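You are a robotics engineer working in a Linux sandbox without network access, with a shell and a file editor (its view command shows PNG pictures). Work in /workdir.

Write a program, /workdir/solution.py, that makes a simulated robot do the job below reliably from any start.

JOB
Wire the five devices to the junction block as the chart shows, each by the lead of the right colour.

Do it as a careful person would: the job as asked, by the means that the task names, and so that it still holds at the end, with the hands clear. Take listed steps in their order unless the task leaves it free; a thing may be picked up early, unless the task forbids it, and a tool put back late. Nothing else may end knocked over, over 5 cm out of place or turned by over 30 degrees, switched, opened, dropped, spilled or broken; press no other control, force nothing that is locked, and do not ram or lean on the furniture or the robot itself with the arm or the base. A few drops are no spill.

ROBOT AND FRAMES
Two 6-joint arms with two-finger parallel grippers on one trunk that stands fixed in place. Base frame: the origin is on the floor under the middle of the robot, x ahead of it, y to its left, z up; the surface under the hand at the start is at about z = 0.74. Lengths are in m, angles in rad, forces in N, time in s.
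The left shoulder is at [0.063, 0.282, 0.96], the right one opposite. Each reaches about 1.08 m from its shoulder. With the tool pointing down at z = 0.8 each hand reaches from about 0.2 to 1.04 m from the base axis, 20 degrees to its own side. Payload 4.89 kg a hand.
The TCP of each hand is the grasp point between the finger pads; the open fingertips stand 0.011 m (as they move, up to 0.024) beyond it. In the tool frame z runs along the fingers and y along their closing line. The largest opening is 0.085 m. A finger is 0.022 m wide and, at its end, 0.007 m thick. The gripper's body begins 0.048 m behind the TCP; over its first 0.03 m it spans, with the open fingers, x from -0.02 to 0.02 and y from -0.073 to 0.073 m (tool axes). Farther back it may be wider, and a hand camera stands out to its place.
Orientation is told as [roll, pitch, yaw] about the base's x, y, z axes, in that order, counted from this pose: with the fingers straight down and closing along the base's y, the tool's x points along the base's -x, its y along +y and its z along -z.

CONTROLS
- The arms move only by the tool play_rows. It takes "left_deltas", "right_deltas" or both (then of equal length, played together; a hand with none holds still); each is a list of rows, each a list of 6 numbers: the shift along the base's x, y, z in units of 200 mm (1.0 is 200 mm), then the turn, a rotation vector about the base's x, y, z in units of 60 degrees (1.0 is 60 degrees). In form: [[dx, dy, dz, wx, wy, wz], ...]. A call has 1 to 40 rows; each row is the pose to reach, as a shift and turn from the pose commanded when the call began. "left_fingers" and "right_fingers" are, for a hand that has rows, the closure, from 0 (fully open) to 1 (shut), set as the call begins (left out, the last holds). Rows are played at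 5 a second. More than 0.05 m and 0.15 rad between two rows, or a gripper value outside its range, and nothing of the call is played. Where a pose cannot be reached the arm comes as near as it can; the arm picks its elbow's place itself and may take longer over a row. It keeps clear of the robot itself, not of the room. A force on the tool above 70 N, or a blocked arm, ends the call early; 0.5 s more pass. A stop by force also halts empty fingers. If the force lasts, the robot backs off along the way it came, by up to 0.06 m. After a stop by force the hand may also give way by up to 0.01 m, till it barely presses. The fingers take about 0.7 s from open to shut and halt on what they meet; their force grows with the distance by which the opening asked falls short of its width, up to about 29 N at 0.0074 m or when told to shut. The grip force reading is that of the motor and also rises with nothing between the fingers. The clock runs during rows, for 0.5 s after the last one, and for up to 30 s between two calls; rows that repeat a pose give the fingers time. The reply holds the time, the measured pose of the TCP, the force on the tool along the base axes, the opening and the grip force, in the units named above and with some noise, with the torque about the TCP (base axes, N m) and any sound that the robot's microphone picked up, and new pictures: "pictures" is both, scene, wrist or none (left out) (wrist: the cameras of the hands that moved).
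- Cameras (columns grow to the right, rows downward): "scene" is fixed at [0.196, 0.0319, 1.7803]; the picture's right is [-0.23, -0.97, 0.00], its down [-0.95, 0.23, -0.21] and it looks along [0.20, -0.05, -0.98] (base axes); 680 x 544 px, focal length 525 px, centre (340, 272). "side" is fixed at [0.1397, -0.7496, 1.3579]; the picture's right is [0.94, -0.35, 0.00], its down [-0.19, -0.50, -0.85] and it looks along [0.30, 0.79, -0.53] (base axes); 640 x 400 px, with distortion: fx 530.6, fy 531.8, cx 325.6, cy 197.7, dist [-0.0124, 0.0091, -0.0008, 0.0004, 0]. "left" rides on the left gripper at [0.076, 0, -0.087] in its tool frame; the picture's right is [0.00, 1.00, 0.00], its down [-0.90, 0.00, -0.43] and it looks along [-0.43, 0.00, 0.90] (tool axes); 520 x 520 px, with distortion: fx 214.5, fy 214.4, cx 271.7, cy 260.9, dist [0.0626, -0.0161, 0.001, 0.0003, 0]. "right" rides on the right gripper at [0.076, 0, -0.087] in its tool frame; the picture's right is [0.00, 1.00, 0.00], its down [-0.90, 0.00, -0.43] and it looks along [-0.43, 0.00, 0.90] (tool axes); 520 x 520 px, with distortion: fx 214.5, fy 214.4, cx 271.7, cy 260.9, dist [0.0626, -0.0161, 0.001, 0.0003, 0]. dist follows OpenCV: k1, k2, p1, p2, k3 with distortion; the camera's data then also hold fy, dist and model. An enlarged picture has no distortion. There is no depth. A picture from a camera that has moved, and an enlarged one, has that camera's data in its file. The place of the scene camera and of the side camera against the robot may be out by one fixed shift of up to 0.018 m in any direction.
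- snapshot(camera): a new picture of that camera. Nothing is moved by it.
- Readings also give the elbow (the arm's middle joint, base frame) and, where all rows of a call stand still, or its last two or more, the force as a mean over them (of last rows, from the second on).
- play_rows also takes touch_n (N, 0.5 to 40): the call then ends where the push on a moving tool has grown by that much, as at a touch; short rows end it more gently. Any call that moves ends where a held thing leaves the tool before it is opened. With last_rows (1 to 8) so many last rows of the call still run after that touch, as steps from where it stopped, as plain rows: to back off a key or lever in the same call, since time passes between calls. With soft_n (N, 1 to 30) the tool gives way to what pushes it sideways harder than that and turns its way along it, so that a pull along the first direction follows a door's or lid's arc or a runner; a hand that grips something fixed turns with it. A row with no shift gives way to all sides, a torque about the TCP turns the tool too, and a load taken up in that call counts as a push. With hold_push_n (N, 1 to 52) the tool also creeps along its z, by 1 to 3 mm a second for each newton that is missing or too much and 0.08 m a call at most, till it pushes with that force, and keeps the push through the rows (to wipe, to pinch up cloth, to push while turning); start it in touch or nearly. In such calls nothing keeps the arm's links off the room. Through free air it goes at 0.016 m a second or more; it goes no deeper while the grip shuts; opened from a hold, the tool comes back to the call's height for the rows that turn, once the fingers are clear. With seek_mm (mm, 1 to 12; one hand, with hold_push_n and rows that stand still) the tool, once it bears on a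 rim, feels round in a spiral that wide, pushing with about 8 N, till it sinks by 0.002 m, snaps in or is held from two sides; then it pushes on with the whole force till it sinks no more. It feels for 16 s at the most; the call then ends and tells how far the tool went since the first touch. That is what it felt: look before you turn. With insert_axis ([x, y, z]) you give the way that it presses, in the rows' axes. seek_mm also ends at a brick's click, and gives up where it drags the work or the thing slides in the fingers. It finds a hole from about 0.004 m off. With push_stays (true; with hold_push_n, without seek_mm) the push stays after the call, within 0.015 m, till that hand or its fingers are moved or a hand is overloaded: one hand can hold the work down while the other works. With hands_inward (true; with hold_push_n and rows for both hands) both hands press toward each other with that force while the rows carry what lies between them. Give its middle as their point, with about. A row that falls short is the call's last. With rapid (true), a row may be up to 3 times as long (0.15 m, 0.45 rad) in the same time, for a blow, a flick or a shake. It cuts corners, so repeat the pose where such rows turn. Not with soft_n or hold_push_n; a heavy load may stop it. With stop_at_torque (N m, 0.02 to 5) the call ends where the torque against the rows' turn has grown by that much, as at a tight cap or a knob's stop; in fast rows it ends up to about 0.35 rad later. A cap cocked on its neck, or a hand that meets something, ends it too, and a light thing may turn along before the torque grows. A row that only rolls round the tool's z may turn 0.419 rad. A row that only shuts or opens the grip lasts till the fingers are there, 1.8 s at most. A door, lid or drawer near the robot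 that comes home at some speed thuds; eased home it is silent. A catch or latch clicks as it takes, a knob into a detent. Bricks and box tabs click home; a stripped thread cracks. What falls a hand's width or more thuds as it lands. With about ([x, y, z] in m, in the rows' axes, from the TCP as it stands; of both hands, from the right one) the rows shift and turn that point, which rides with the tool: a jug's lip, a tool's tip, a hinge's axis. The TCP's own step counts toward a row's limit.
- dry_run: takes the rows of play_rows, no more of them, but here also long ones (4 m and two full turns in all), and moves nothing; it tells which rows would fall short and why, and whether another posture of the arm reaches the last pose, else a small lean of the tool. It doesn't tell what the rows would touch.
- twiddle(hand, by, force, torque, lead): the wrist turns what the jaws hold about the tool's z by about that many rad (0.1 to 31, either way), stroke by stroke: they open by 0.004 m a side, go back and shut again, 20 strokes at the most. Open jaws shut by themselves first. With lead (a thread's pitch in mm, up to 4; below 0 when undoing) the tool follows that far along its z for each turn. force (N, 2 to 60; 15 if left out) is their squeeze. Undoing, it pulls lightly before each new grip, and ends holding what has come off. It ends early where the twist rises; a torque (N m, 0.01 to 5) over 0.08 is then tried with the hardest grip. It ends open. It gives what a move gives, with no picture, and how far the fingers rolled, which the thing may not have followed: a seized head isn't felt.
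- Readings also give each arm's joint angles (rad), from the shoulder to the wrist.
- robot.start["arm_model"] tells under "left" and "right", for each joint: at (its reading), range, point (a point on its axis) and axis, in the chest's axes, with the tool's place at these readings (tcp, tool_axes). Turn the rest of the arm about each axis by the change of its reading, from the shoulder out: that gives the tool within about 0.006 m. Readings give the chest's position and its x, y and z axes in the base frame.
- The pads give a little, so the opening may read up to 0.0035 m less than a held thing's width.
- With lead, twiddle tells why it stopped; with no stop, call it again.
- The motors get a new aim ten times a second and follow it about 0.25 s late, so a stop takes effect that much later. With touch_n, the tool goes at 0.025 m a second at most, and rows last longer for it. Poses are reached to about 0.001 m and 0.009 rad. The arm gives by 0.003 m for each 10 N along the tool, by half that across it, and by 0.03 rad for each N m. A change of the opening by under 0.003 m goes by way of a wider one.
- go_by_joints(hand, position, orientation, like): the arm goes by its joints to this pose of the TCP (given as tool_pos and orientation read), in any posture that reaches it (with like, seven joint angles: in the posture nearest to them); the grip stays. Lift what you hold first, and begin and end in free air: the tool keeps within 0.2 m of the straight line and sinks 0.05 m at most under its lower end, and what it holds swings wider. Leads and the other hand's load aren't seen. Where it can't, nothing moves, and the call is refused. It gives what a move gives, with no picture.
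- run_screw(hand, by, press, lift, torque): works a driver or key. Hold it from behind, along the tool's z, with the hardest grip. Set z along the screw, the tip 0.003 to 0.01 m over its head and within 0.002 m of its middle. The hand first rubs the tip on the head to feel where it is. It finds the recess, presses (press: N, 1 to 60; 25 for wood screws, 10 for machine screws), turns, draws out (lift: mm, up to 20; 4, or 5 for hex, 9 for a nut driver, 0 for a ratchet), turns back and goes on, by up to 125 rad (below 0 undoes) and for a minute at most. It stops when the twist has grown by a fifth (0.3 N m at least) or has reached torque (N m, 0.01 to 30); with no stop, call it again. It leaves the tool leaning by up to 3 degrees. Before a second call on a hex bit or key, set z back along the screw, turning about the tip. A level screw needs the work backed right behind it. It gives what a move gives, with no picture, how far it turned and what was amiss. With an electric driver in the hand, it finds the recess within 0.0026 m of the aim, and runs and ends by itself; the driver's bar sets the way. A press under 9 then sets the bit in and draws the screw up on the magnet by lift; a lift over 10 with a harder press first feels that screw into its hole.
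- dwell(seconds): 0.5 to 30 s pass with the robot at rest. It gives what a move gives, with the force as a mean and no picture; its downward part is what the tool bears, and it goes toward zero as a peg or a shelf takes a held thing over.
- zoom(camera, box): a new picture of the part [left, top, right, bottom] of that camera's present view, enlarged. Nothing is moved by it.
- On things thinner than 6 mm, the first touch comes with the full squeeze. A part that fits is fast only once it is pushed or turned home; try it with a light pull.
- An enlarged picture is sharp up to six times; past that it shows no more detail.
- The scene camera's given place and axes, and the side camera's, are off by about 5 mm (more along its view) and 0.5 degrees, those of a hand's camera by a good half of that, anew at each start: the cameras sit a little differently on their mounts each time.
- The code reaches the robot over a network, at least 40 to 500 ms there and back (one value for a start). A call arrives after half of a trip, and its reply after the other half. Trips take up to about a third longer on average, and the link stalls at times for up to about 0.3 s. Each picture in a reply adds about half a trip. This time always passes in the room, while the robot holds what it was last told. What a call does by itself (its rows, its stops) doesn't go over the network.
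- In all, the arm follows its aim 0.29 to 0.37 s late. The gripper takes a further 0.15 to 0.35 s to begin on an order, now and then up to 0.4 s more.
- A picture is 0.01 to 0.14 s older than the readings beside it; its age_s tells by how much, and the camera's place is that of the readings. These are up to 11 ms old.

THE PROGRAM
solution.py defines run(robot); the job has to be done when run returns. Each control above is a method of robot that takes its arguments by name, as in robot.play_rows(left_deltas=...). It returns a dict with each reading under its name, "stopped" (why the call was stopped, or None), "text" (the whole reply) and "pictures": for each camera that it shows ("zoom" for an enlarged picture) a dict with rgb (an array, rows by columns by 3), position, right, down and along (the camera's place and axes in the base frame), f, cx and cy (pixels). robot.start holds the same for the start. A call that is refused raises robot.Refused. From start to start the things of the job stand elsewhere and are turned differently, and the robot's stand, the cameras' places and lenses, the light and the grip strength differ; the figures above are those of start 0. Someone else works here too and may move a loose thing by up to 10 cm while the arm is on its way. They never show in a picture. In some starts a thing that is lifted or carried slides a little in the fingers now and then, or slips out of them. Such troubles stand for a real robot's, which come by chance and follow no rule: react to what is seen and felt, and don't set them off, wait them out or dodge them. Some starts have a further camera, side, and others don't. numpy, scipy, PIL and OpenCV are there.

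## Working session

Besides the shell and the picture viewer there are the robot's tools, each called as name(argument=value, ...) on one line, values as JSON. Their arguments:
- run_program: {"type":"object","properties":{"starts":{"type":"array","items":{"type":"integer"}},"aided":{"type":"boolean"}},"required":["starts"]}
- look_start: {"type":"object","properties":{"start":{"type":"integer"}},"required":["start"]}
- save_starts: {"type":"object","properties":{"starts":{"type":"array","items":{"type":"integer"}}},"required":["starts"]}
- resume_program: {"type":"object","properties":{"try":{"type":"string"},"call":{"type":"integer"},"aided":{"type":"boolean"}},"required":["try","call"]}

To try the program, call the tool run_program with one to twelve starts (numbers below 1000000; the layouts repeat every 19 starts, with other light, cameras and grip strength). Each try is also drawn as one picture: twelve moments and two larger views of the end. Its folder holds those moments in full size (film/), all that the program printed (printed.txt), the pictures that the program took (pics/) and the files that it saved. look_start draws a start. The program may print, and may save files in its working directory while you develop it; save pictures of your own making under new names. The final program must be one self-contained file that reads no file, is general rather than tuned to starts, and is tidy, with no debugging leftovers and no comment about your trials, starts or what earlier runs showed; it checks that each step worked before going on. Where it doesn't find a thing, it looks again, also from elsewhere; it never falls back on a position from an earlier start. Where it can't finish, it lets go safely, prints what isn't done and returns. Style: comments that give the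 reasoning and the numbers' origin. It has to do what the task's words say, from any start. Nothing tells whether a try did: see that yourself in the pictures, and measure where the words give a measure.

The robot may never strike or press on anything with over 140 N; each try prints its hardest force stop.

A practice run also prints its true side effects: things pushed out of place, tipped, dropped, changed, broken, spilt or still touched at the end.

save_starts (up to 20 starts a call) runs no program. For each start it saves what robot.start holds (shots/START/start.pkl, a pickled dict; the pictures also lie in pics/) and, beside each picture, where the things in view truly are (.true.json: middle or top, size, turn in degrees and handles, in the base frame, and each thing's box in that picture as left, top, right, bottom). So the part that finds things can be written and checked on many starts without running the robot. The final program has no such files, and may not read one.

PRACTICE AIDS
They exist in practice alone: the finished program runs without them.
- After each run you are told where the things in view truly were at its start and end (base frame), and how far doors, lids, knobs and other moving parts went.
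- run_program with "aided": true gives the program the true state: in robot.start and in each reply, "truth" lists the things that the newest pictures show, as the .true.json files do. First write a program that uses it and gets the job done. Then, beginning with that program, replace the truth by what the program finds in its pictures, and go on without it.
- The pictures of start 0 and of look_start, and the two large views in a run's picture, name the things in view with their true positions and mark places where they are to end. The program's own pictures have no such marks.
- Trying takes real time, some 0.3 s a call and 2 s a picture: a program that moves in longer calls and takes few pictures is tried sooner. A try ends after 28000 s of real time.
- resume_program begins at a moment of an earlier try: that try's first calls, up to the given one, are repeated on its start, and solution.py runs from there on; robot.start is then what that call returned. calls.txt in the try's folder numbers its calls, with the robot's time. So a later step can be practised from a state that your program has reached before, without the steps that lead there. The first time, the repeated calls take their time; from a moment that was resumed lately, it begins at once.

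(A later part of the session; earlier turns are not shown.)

View /workdir/v/a.png

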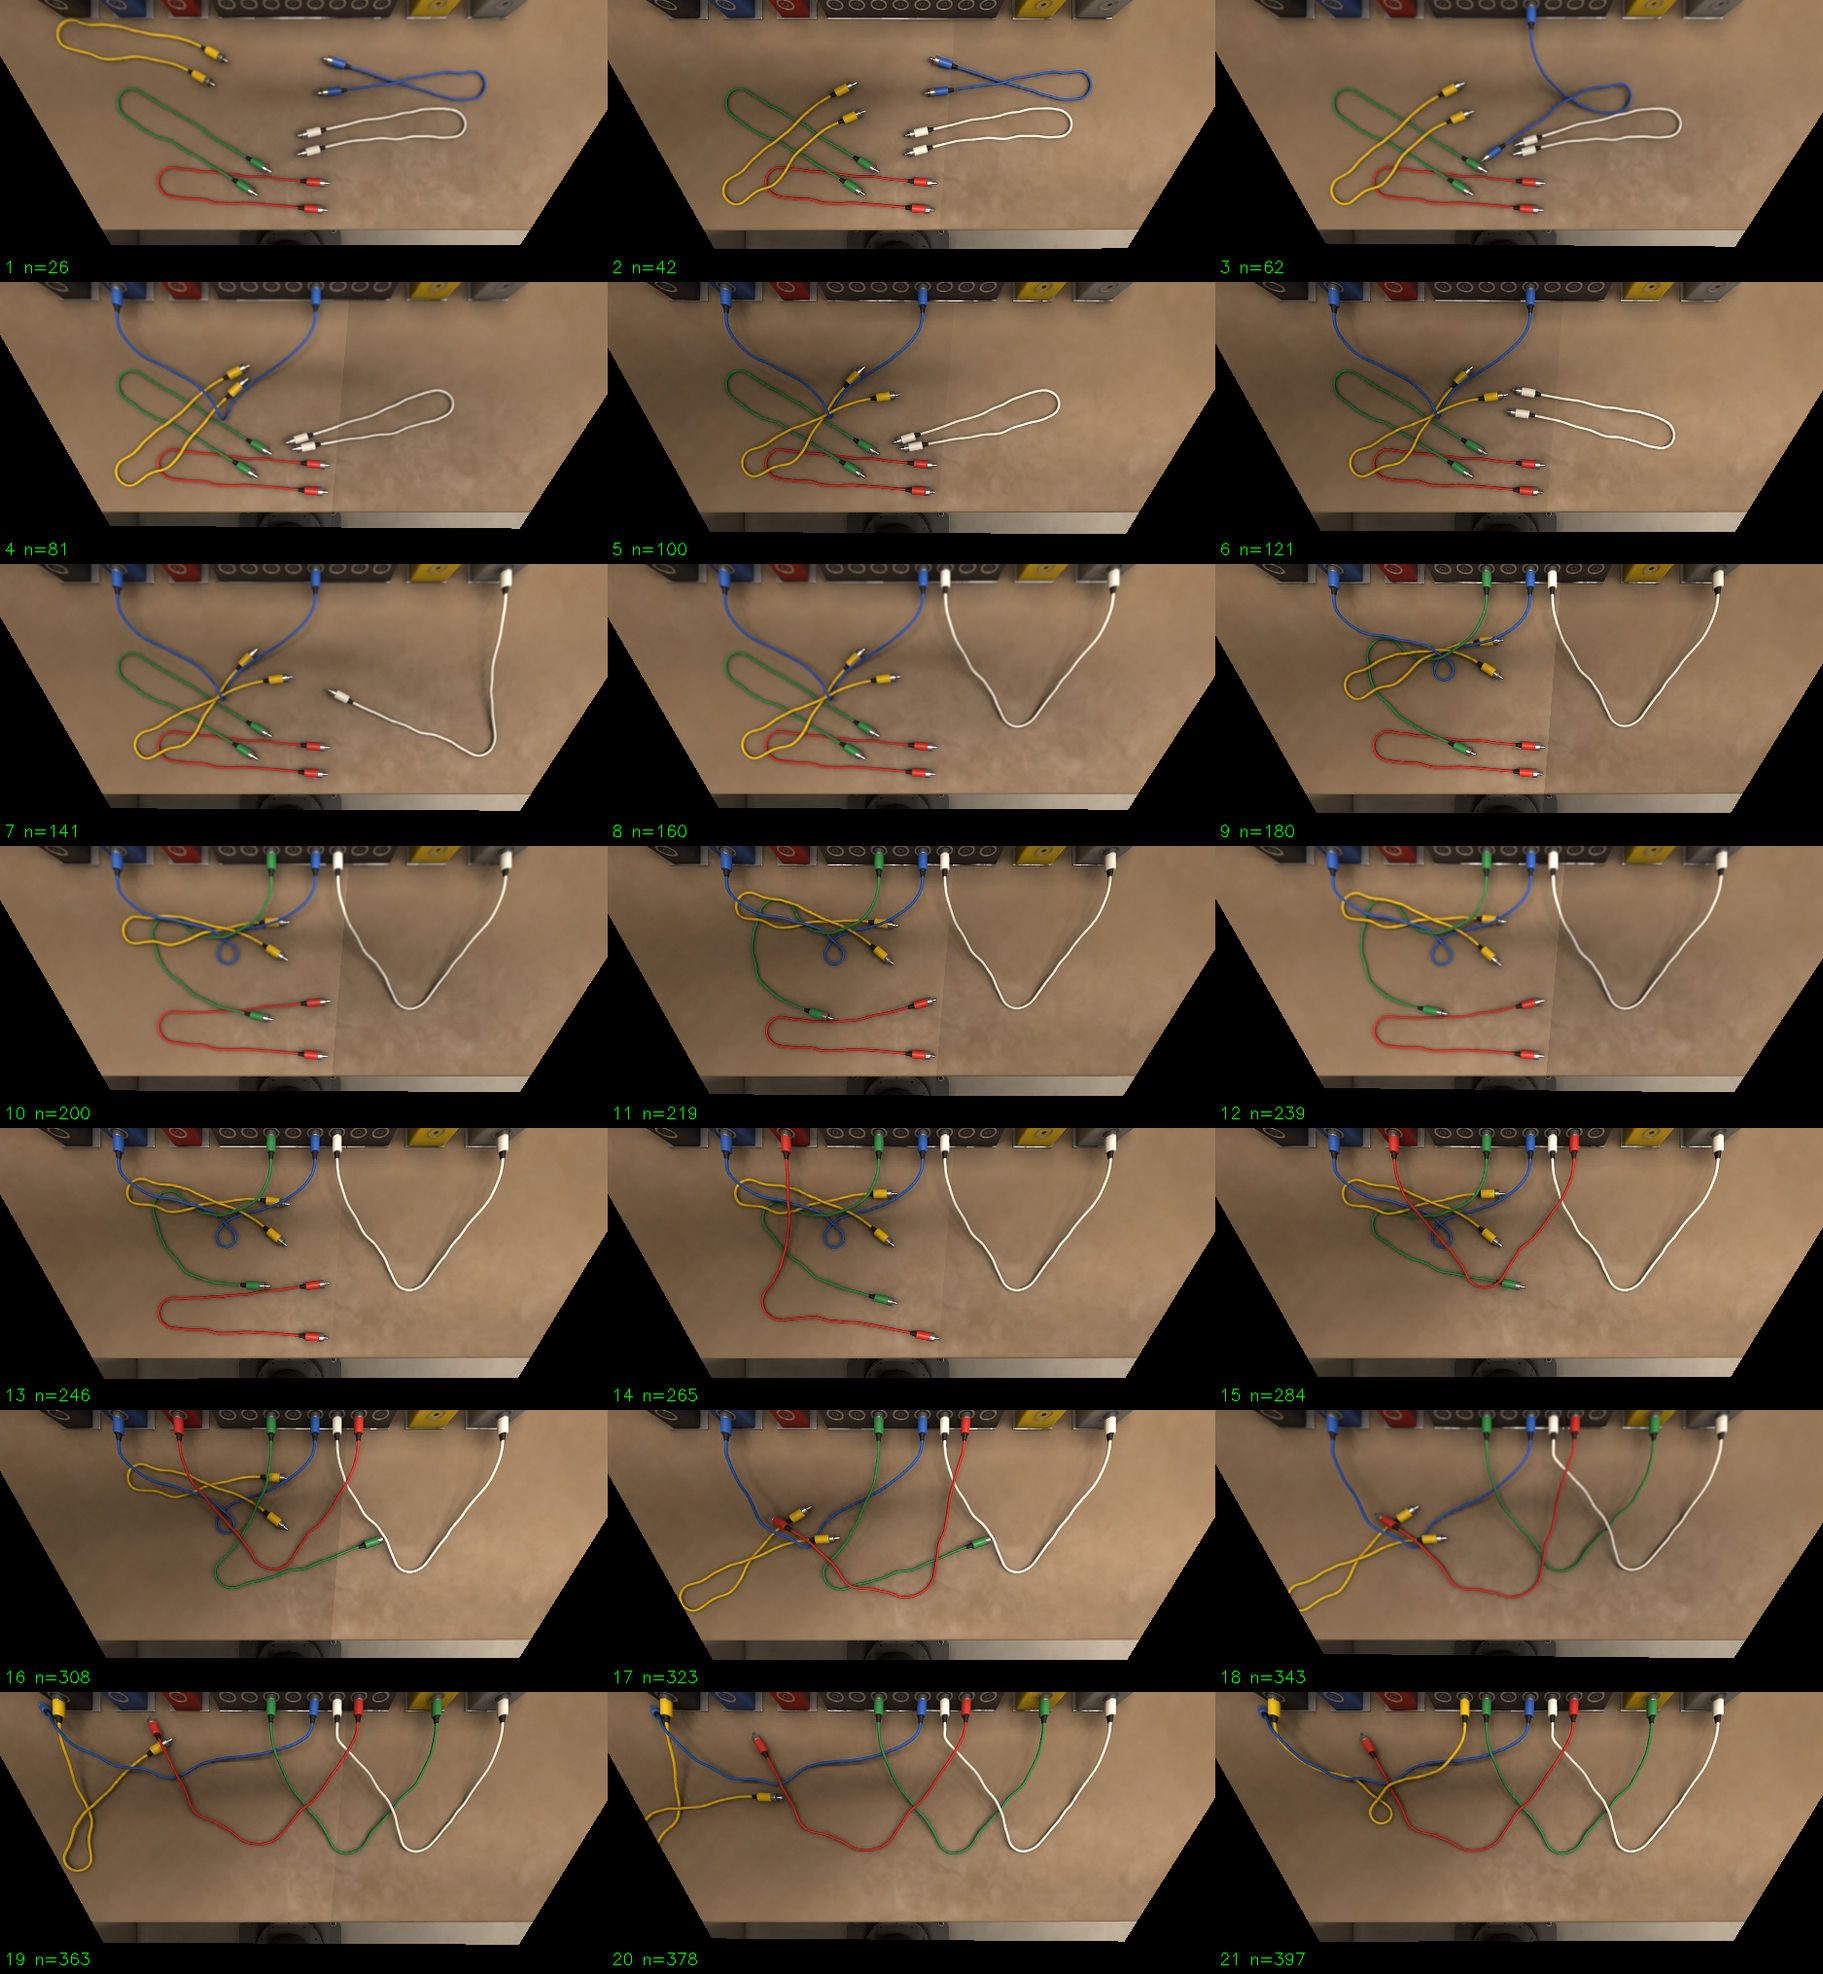

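```bash
cd /workdir && for s in 2 8; do echo "=== $s"; grep -v "^   width\|eased\|   ready\|heard.*snap\|take high -\|take high 0.000\|the force on the tool changed" runs/013_start$s/printed.txt | cut -c1-125 | head -64; done
```

```text
=== 2
row [0.5602 0.3598 0.7807] [0.5592 0.0724 0.7811] [ 0.5589 -0.3098  0.7815] 0.00021
edge -0.3439999999999999
white plug [ 0.5125 -0.05    0.748 ] 1.53 to 12 room 0.0 crowding 0.0
   shift white traced 99 pinch 47 0 [ 0.4891 -0.2988  0.7668  0.6251  0.12    0.    ] way [ 0.3892 -0.1187  0.9673  0.6251  0
yellow plug [0.4944 0.1068 0.748 ] -1.05 to 0 room 0.015 crowding 0.0
   close [0.4968 0.1083 0.748 ] -1.04 1.6 room 0.013 crowding 0.0 0.025
   pushed 0.0139 [-11.2   0.6   1.4] [0.0013 0.0003 0.    ] ['snap']
yellow plug [0.45   0.1049 0.748 ] -0.95 to 4 room 0.045 crowding 0.0
   close [0.4522 0.105  0.748 ] -0.97 1.6 room 0.045 crowding 0.0 0.025
   take high 0.0 force [0.4 0.5 0.9]
   pushed 0.0141 [-9.1  2.3 -0.9] [ 0.0018  0.0001 -0.0005] ['snap']
white plug [ 0.433  -0.0581  0.748 ] 1.31 to 12 room 0.045 crowding 2.0
   close [ 0.4326 -0.0578  0.748 ] 1.28 1.59 room 0.045 crowding 2.0 0.025
   shift white traced 100 pinch 5 0 [ 0.4232 -0.1018  0.7668  1.2184  0.12    0.    ] way [ 0.3855 -0.0333  0.8034  1.2184  0
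blue plug [ 0.381  -0.2095  0.748 ] 1.66 to 7 room 0.045 crowding 0.78
   close [ 0.3804 -0.2094  0.748 ] 1.65 1.57 room 0.045 crowding 0.96 0.025
      dry right hand would fall short: row 6, 7 (row 6: joint 6 at its end (1 is at the shoulder); short by 0.025 m and 1.571
   shift blue traced 101 pinch 7 3.1 [ 0.3868 -0.2662  0.7668 -1.4832  0.12    0.    ] way [ 0.3864 -0.3461  0.8116 -1.7332  
blue plug [ 0.3971 -0.2908  0.748 ] 1.41 to 7 room 0.045 crowding 0.0
   close [ 0.3976 -0.2894  0.748 ] 1.4 1.6 room 0.045 crowding 0.0 0.025
   take high 0.0 force [-0.6 -0.4  0. ]
   pushed 0.014 [-10.8   0.3  -1. ] [ 0.0022  0.0001 -0.0003] ['snap']
blue plug [ 0.2553 -0.0749  0.748 ] 1.98 to 1 room 0.045 crowding 0.0
   close [ 0.2538 -0.0751  0.748 ] 2.0 1.59 room 0.045 crowding 0.0 0.025
   pushed 0.0139 [-13.5  -1.    2.1] [ 0.001   0.0003 -0.    ] ['snap']
green plug [0.358  0.1045 0.748 ] -0.93 to 5 room 0.045 crowding 2.0
   close [0.3579 0.1052 0.748 ] -1.05 1.36 room 0.045 crowding 2.0 0.025
   shift green traced 50 pinch 7 0 [ 0.3294  0.1512  0.7668 -1.0216  0.12    0.    ] way [ 0.4269  0.2169  0.8114 -1.0216  0.
green plug [0.4568 0.1695 0.748 ] -1.04 to 5 room 0.037 crowding 0.0
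   close [0.4585 0.1692 0.748 ] -1.06 1.6 room 0.037 crowding 0.0 0.025
   pushed 0.014 [-11.1   0.6   1.4] [ 0.0016  0.0001 -0.0001] ['snap']
green plug [0.3055 0.0101 0.748 ] -1.78 to 11 room 0.045 crowding 0.0
   close [0.3066 0.0099 0.748 ] -1.79 1.6 room 0.045 crowding 0.0 0.025
   pushed 0.0139 [-10.9   0.8   0.1] [ 0.0016 -0.0003 -0.0005] ['snap']
red plug [0.304  0.1277 0.748 ] -0.66 to 2 room 0.045 crowding 0.0
   close [0.3055 0.1283 0.748 ] -0.67 1.6 room 0.045 crowding 0.0 0.025
      heard 225 thud
   pushed 0.0142 [-10.4   0.6   1.3] [ 0.0018 -0.0003  0.0001] ['snap']
   shift red traced 67 pinch 7 3.1 [0.2492 0.1968 0.7668 0.1781 0.12   0.    ] way [0.3078 0.1211 0.9476 1.6781 0.12   0.    
      dry left hand would fall short: row 3, 4 (row 3: the arm would meet the robot's body; short by 0.055 m and 0.0 rad; ano
      dry right hand would fall short: row 3, 4, 5, 6, 7, 8 (row 3: the arm would meet the other arm; short by 0.027 m and 0.
      dry left hand would fall short: row 3 (row 3: the arm would meet the robot's body; short by 0.004 m and 0.0 rad; anothe
      dry right hand would fall short: row 3, 4 (row 3: the arm would meet the other arm; short by 0.024 m and 0.017 rad; ano
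      dry left hand would fall short: row 3, 4 (row 3: the arm would meet the robot's body; short by 0.054 m and 0.0 rad; ano
      dry right hand would fall short: row 3, 4, 5, 6, 7 (row 3: the arm would meet the other arm; short by 0.025 m and 0.017
      dry left hand would fall short: row 3, 4 (row 3: the arm would meet the robot's body; short by 0.03 m and 0.0 rad; anot
      dry right hand would fall short: row 3, 4, 5, 6, 7 (row 3: the arm would meet the other arm; short by 0.022 m and 0.017
      dry left hand would fall short: row 3 (row 3: the arm would meet the robot's body; short by 0.005 m and 0.0 rad; anothe
      dry right hand would fall short: row 3, 4, 5, 6, 7 (row 3: the arm would meet the other arm; short by 0.01 m and 0.0 ra
      dry left hand would fall short: row 8 (row 8: the arm would meet the robot's body; short by 0.031 m and 0.0 rad; no cle
      dry right hand would fall short: row 4, 5, 6, 8 (row 4: joint 6 at its end (1 is at the shoulder); short by 0.117 m and
   no pinch
      dry left hand would fall short: row 3 (row 3: the arm would meet the robot's body; short by 0.012 m and 0.0 rad; anothe
      dry right hand would fall short: row 3, 4 (row 3: the arm would meet the other arm; short by 0.022 m and 0.017 rad; ano
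      dry left hand would fall short: row 3 (row 3: the arm would meet the robot's body; short by 0.037 m and 0.0 rad; anothe
      dry right hand would fall short: row 3, 4 (row 3: the arm would meet the other arm; short by 0.024 m and 0.0 rad; anoth
      dry left hand would fall short: row 3, 4 (row 3: the arm would meet the robot's body; short by 0.052 m and 0.0 rad; ano
      dry right hand would fall short: row 3, 4, 5, 6, 7 (row 3: the arm would meet the other arm; short by 0.012 m and 0.0 r
      dry left hand would fall short: row 3 (row 3: the arm would meet the robot's body; short by 0.025 m and 0.0 rad; anothe
      dry right hand would fall short: row 3, 4, 5, 6, 7 (row 3: the arm would meet the other arm; short by 0.009 m and 0.0 r
   shift red traced 68 pinch 15 3.1 [ 0.2852  0.2173  0.7668 -0.2719  0.12    0.    ] way [ 0.3793  0.2394  0.9756 -1.5219  0
      heard 302 pop
red plug [0.247  0.2134 0.748 ] 2.12 to 9 room 0.045 crowding 0.0
   close [0.2463 0.214  0.748 ] 2.12 1.52 room 0.045 crowding 0.0 0.025
=== 8
row [0.5588 0.3606 0.7804] [0.5592 0.0729 0.7802] [ 0.5597 -0.3098  0.7801] 0.00016
edge -0.3469999999999999
white plug [ 0.4841 -0.1156  0.7473] 2.24 to 12 room 0.0 crowding 0.0
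   shift white traced 101 pinch 5 3.7 [ 0.5131 -0.1524  0.7662 -0.4832  0.12    0.    ] way [ 0.3878 -0.1365  0.8028 -1.8332 
yellow plug [ 0.4761 -0.0031  0.7473] -1.26 to 0 room 0.031 crowding 0.0
   close [ 0.4774 -0.0031  0.7473] -1.24 1.6 room 0.03 crowding 0.0 0.025
   pushed 0.014 [-8.7  1.   0.3] [ 0.0018 -0.0002  0.0001] ['snap']
yellow plug [ 0.4398 -0.0089  0.7473] -1.38 to 4 room 0.045 crowding 0.0
   close [ 0.441  -0.0086  0.7473] -1.36 1.6 room 0.045 crowding 0.0 0.025
   take high 0.0012 force [ 1.4  0.8 -0.2]
   pushed 0.0142 [-8.2 -2.2  0.6] [ 0.0012  0.0001 -0.0003] ['snap']
white plug [ 0.4063 -0.1116  0.7473] 1.54 to 12 room 0.045 crowding 1.32
   close [ 0.4073 -0.1129  0.7473] 1.54 1.57 room 0.045 crowding 0.62 0.0215
   shift white traced 99 pinch 5 0 [ 0.4059 -0.1565  0.7662  1.4484  0.12    0.    ] way [ 0.3919 -0.2347  0.8029  1.4484  0.
   take high 0.002 force [0.3 0.1 0.6]
green plug [0.3937 0.1496 0.7473] -2.04 to 5 room 0.045 crowding 0.26
   close [0.3942 0.149  0.7473] -2.05 1.55 room 0.045 crowding 0.25 0.025
   pushed 0.014 [-1.2 -0.2  1.6] [-0.0085 -0.0009  0.0002] []
green plug [0.4782 0.0085 0.7473] -1.61 to 5 room 0.014 crowding 0.0
   close [0.4765 0.0076 0.7473] -1.47 1.55 room 0.019 crowding 0.0 0.025
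   pushed 0.014 [-2.1 -0.4  1.1] [-0.0049  0.0001  0.    ] []
blue plug [ 0.3341 -0.1079  0.7473] 1.54 to 7 room 0.045 crowding 0.0
   close [ 0.3338 -0.1085  0.7473] 1.54 1.6 room 0.045 crowding 0.0 0.025
   pushed 0.0142 [-10.   -1.2   0.3] [ 0.0017 -0.0002  0.0002] ['snap']
   shift blue traced 68 pinch 7 3.1 [ 0.2471 -0.0626  0.7662 -0.2687  0.12    0.    ] way [ 0.3782 -0.0795  0.943  -1.7687  0
blue plug [0.314  0.0025 0.7473] 2.02 to 1 room 0.045 crowding 0.31
   close [0.3158 0.0013 0.7473] 2.02 1.55 room 0.045 crowding 0.35 0.025
      dry right hand would fall short: row 5, 6, 7, 8 (row 5: joint 6 at its end (1 is at the shoulder); short by 0.009 m and
   shift blue traced 101 pinch 9 3.1 [ 0.3415 -0.0586  0.7662 -1.215   0.12    0.    ] way [ 0.3871 -0.0766  0.8189 -1.715   
blue plug [0.3835 0.0104 0.7473] 1.56 to 1 room 0.045 crowding 0.0
   close [0.384  0.01   0.7473] 1.52 1.6 room 0.045 crowding 0.0 0.025
   pushed 0.0137 [-12.8   1.1   2.2] [ 0.0018 -0.0004  0.0001] ['snap']
red plug [ 0.2552 -0.0039  0.7473] -1.86 to 2 room 0.045 crowding 0.0
   close [ 0.2549 -0.0038  0.7473] -1.87 1.6 room 0.045 crowding 0.0 0.025
   pushed 0.0139 [-10.8   0.9   3.5] [ 0.0018 -0.0002 -0.0004] ['snap']
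red plug [0.2625 0.0104 0.7473] -2.17 to 9 room 0.045 crowding 0.0
   close [0.2621 0.0107 0.7473] -2.2 1.6 room 0.045 crowding 0.0 0.025
   pushed 0.0139 [-8.5  1.8  1.7] [ 0.0018  0.0002 -0.0001] ['snap']
green plug [0.4826 0.0225 0.7473] -1.55 to 5 room 0.009 crowding 0.0
   close [0.4816 0.0225 0.7473] -1.4 1.56 room 0.006 crowding 0.0 0.025
   pushed 0.0141 [0.  0.8 2.9] [-0.0039 -0.0005  0.002 ] []
white plug [ 0.3134 -0.0991  0.7473] 2.0 to 12 room 0.045 crowding 1.32
   close [ 0.3136 -0.0998  0.7473] 2.0 1.52 room 0.045 crowding 1.34 0.025
      dry right hand would fall short: row 5, 6, 7, 8 (row 5: joint 6 at its end (1 is at the shoulder); short by 0.008 m and
   shift white traced 101 pinch 5 3.1 [ 0.3307 -0.1428  0.7662 -1.2332  0.12    0.    ] way [ 0.3865 -0.1365  0.8029 -1.7332 
   take high 0.003 force [-0.8  0.8  1.2]
green plug [0.5455 0.0459 0.7473] -0.1 to 11 room 0.0 crowding 0.05
   shift green traced 101 pinch 15 0 [ 0.472   0.0921  0.7662 -1.3616  0.12    0.    ] way [ 0.3542  0.0571  0.8362 -2.1116  
white plug [ 0.3931 -0.0886  0.7473] 1.45 to 12 room 0.045 crowding 0.0
   close [ 0.3946 -0.0901  0.7473] 1.49 1.58 room 0.045 crowding 0.0 0.025
   take high 0.0024 force [ 0.5 -0.5 -0.6]
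   pushed 0.0143 [0.3 0.2 0. ] [-0.0002  0.0005 -0.0003] ['snap']
white plug [ 0.2783 -0.0753  0.7473] 2.35 to 8 room 0.045 crowding 0.0
   close [ 0.2795 -0.0763  0.7473] 2.34 1.54 room 0.045 crowding 0.0 0.025
   take high 0.0011 force [0.3 0.5 0. ]
   pushed 0.0139 [-13.8  -1.1   3.3] [ 0.0005 -0.      0.    ] ['snap']
green plug [0.5456 0.0471 0.7473] -0.08 to 11 room 0.0 crowding 0.01
   shift green traced 101 pinch 15 0 [ 0.4722  0.0926  0.7662 -1.3416  0.12    0.    ] way [ 0.3538  0.0569  0.8359 -2.0916  
green plug [0.5456 0.0469 0.7473] -0.1 to 11 room 0.0 crowding 0.02
   shift green traced 101 pinch 15 0 [ 0.472   0.0926  0.7662 -1.3616  0.12    0.    ] way [ 0.3539  0.057   0.836  -2.1116  
green plug [0.5461 0.0468 0.7473] -0.09 to 11 room 0.0 crowding 0.02
   shift green traced 101 pinch 15 0 [ 0.4722  0.0923  0.7662 -1.3516  0.12    0.    ] way [ 0.3536  0.0569  0.8362 -2.1016  
green plug [0.5454 0.0468 0.7473] -0.11 to 11 room 0.0 crowding 0.01
   shift green traced 101 pinch 15 0 [ 0.4716  0.093   0.7662 -1.2783  0.12    0.    ] way [ 0.3542  0.057   0.8364 -2.0283  
```

```bash
cd /workdir/dev && python3 rl.py 013_start2 1 2 3 4 5 6 7 8 9 10 11 12 13 14 15 20 22 23
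```

```text
(no output)
```

View /workdir/v/a.png

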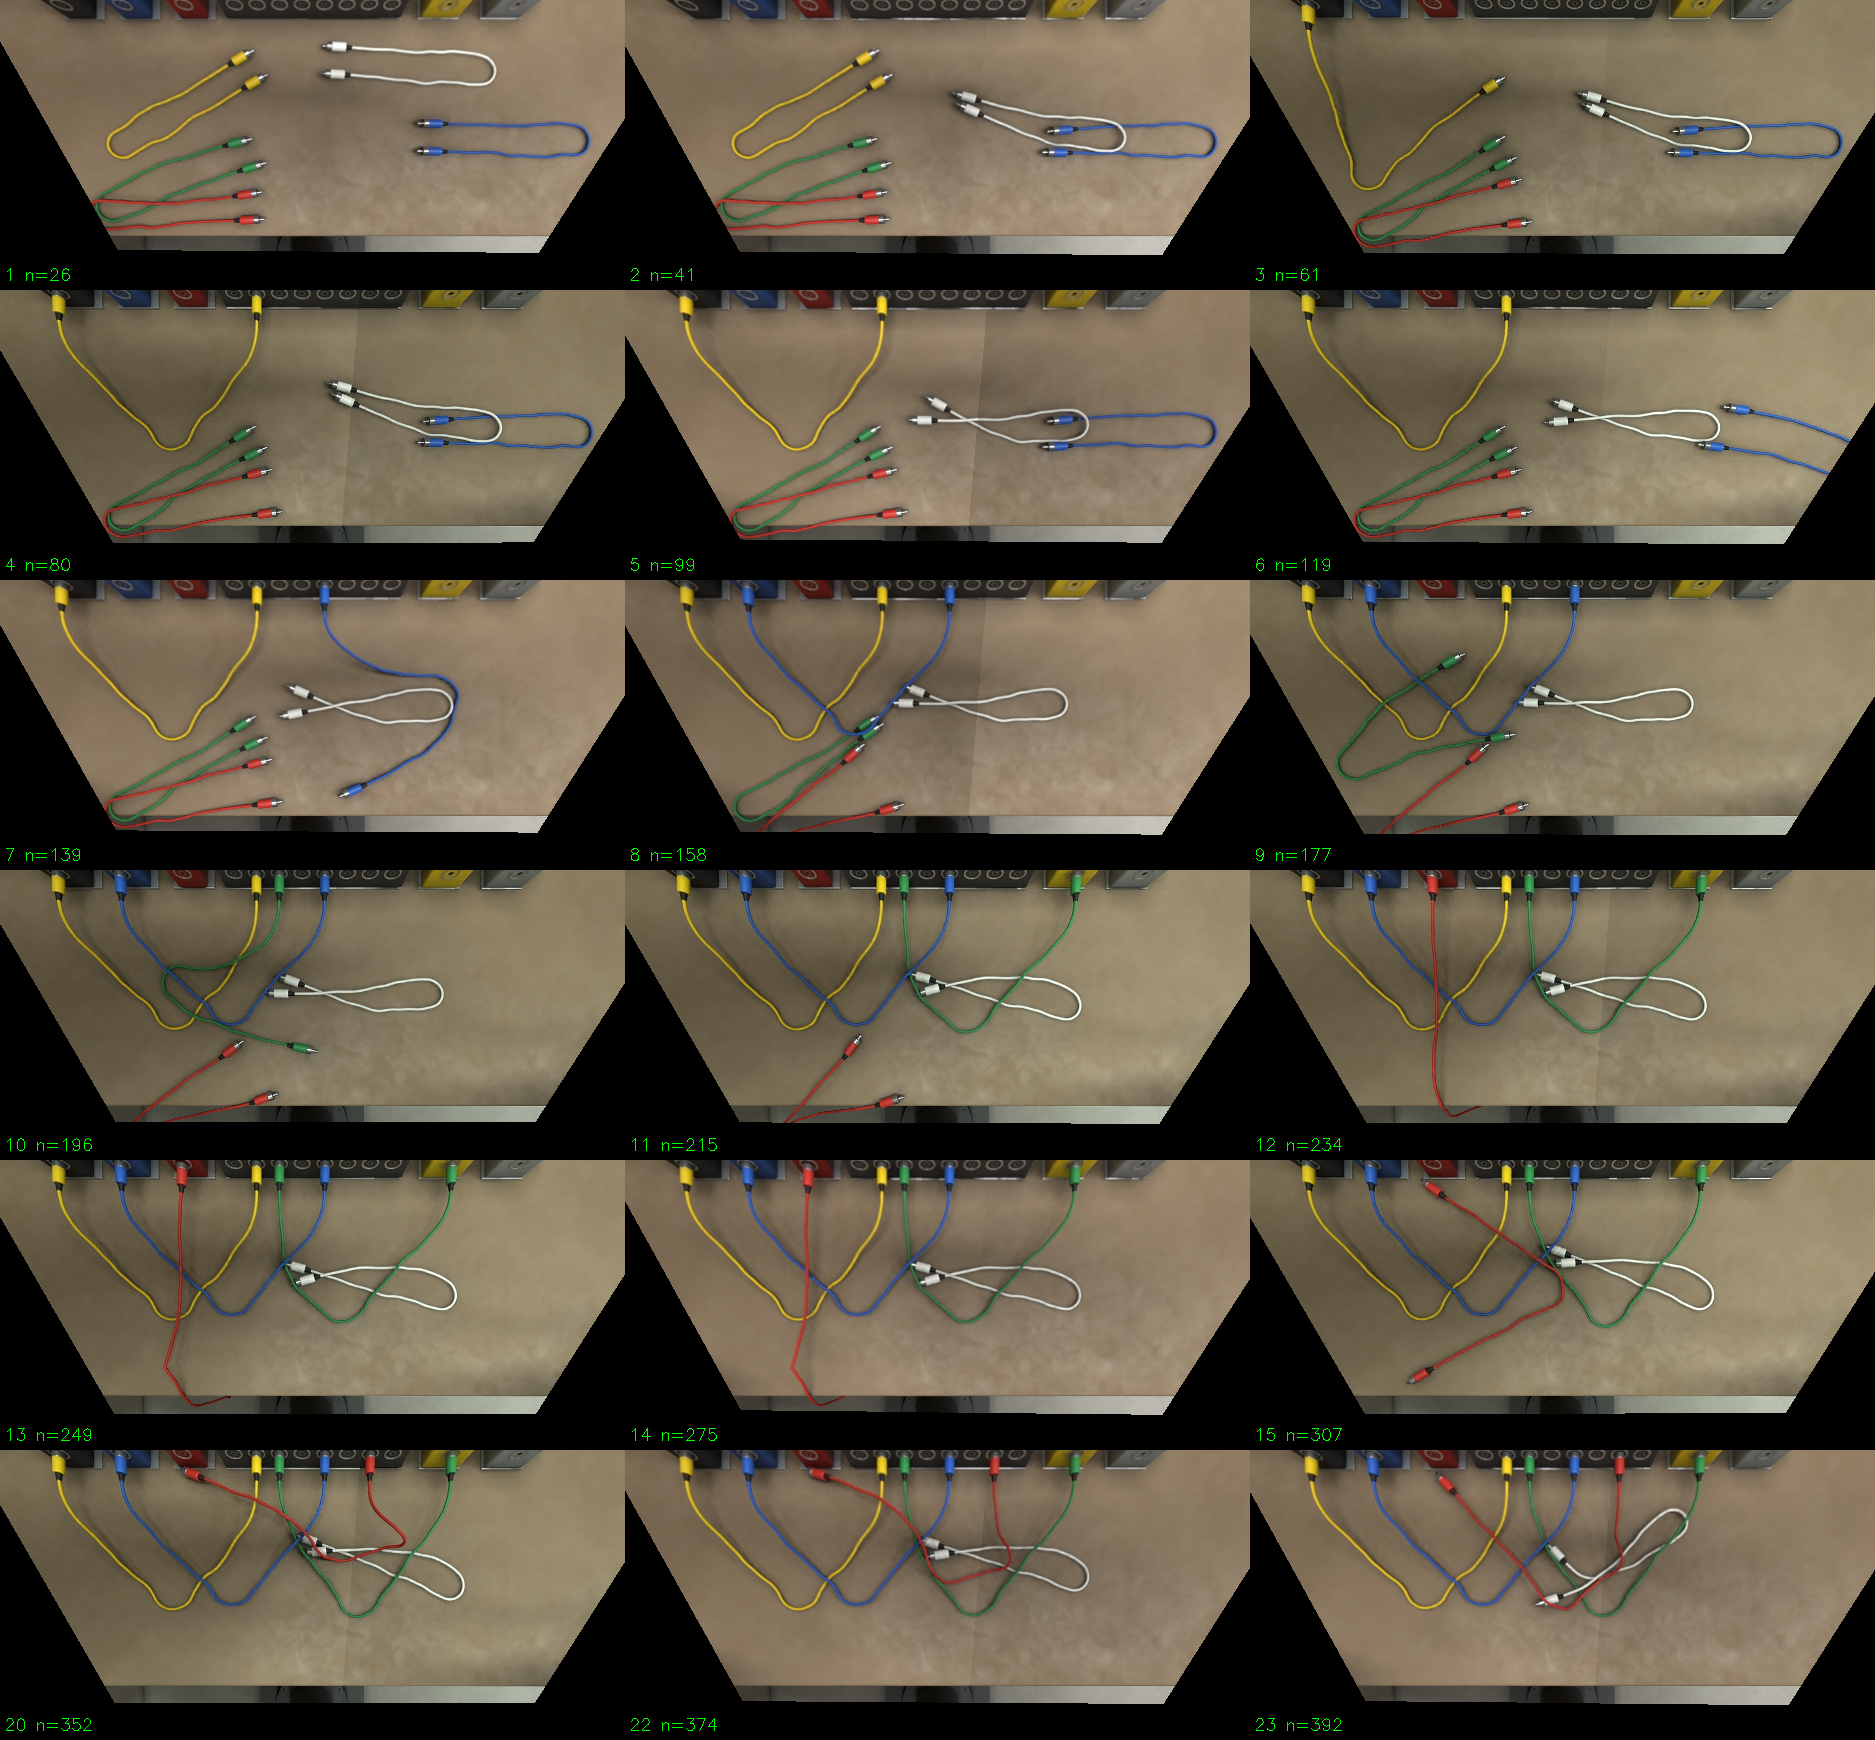

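```bash
cd /workdir; ls dev dev/src runs; wc -l dev/src/*.py
```

```text
dev:
base.py
build.sh
debug.py
geo.py
mkexp.py
mont.py
rl.py
scenes.py
sheet.py
sol.py
src
t_ba.py
t_ba2.py
t_col.py
t_end.py
t_end2.py
t_row.py
t_tab.py
x.py

dev/src:
10_head.py
20_row.py
30_table.py
40_arm.py
45_grips.py
50_job.py

runs:
002_start0
003_start0
004_start3
005_start0
006_start0
007_start0
008_start19
008_start20
008_start21
008_start22
008_start23
008_start24
008_start25
008_start26
008_start27
008_start28
009_start0
010_start0
010_start1
010_start6
011_start6
012_start6
013_start0
013_start1
013_start2
013_start3
013_start6
013_start8
   92 dev/src/10_head.py
  179 dev/src/20_row.py
  195 dev/src/30_table.py
  135 dev/src/40_arm.py
  112 dev/src/45_grips.py
  224 dev/src/50_job.py
  937 total
```

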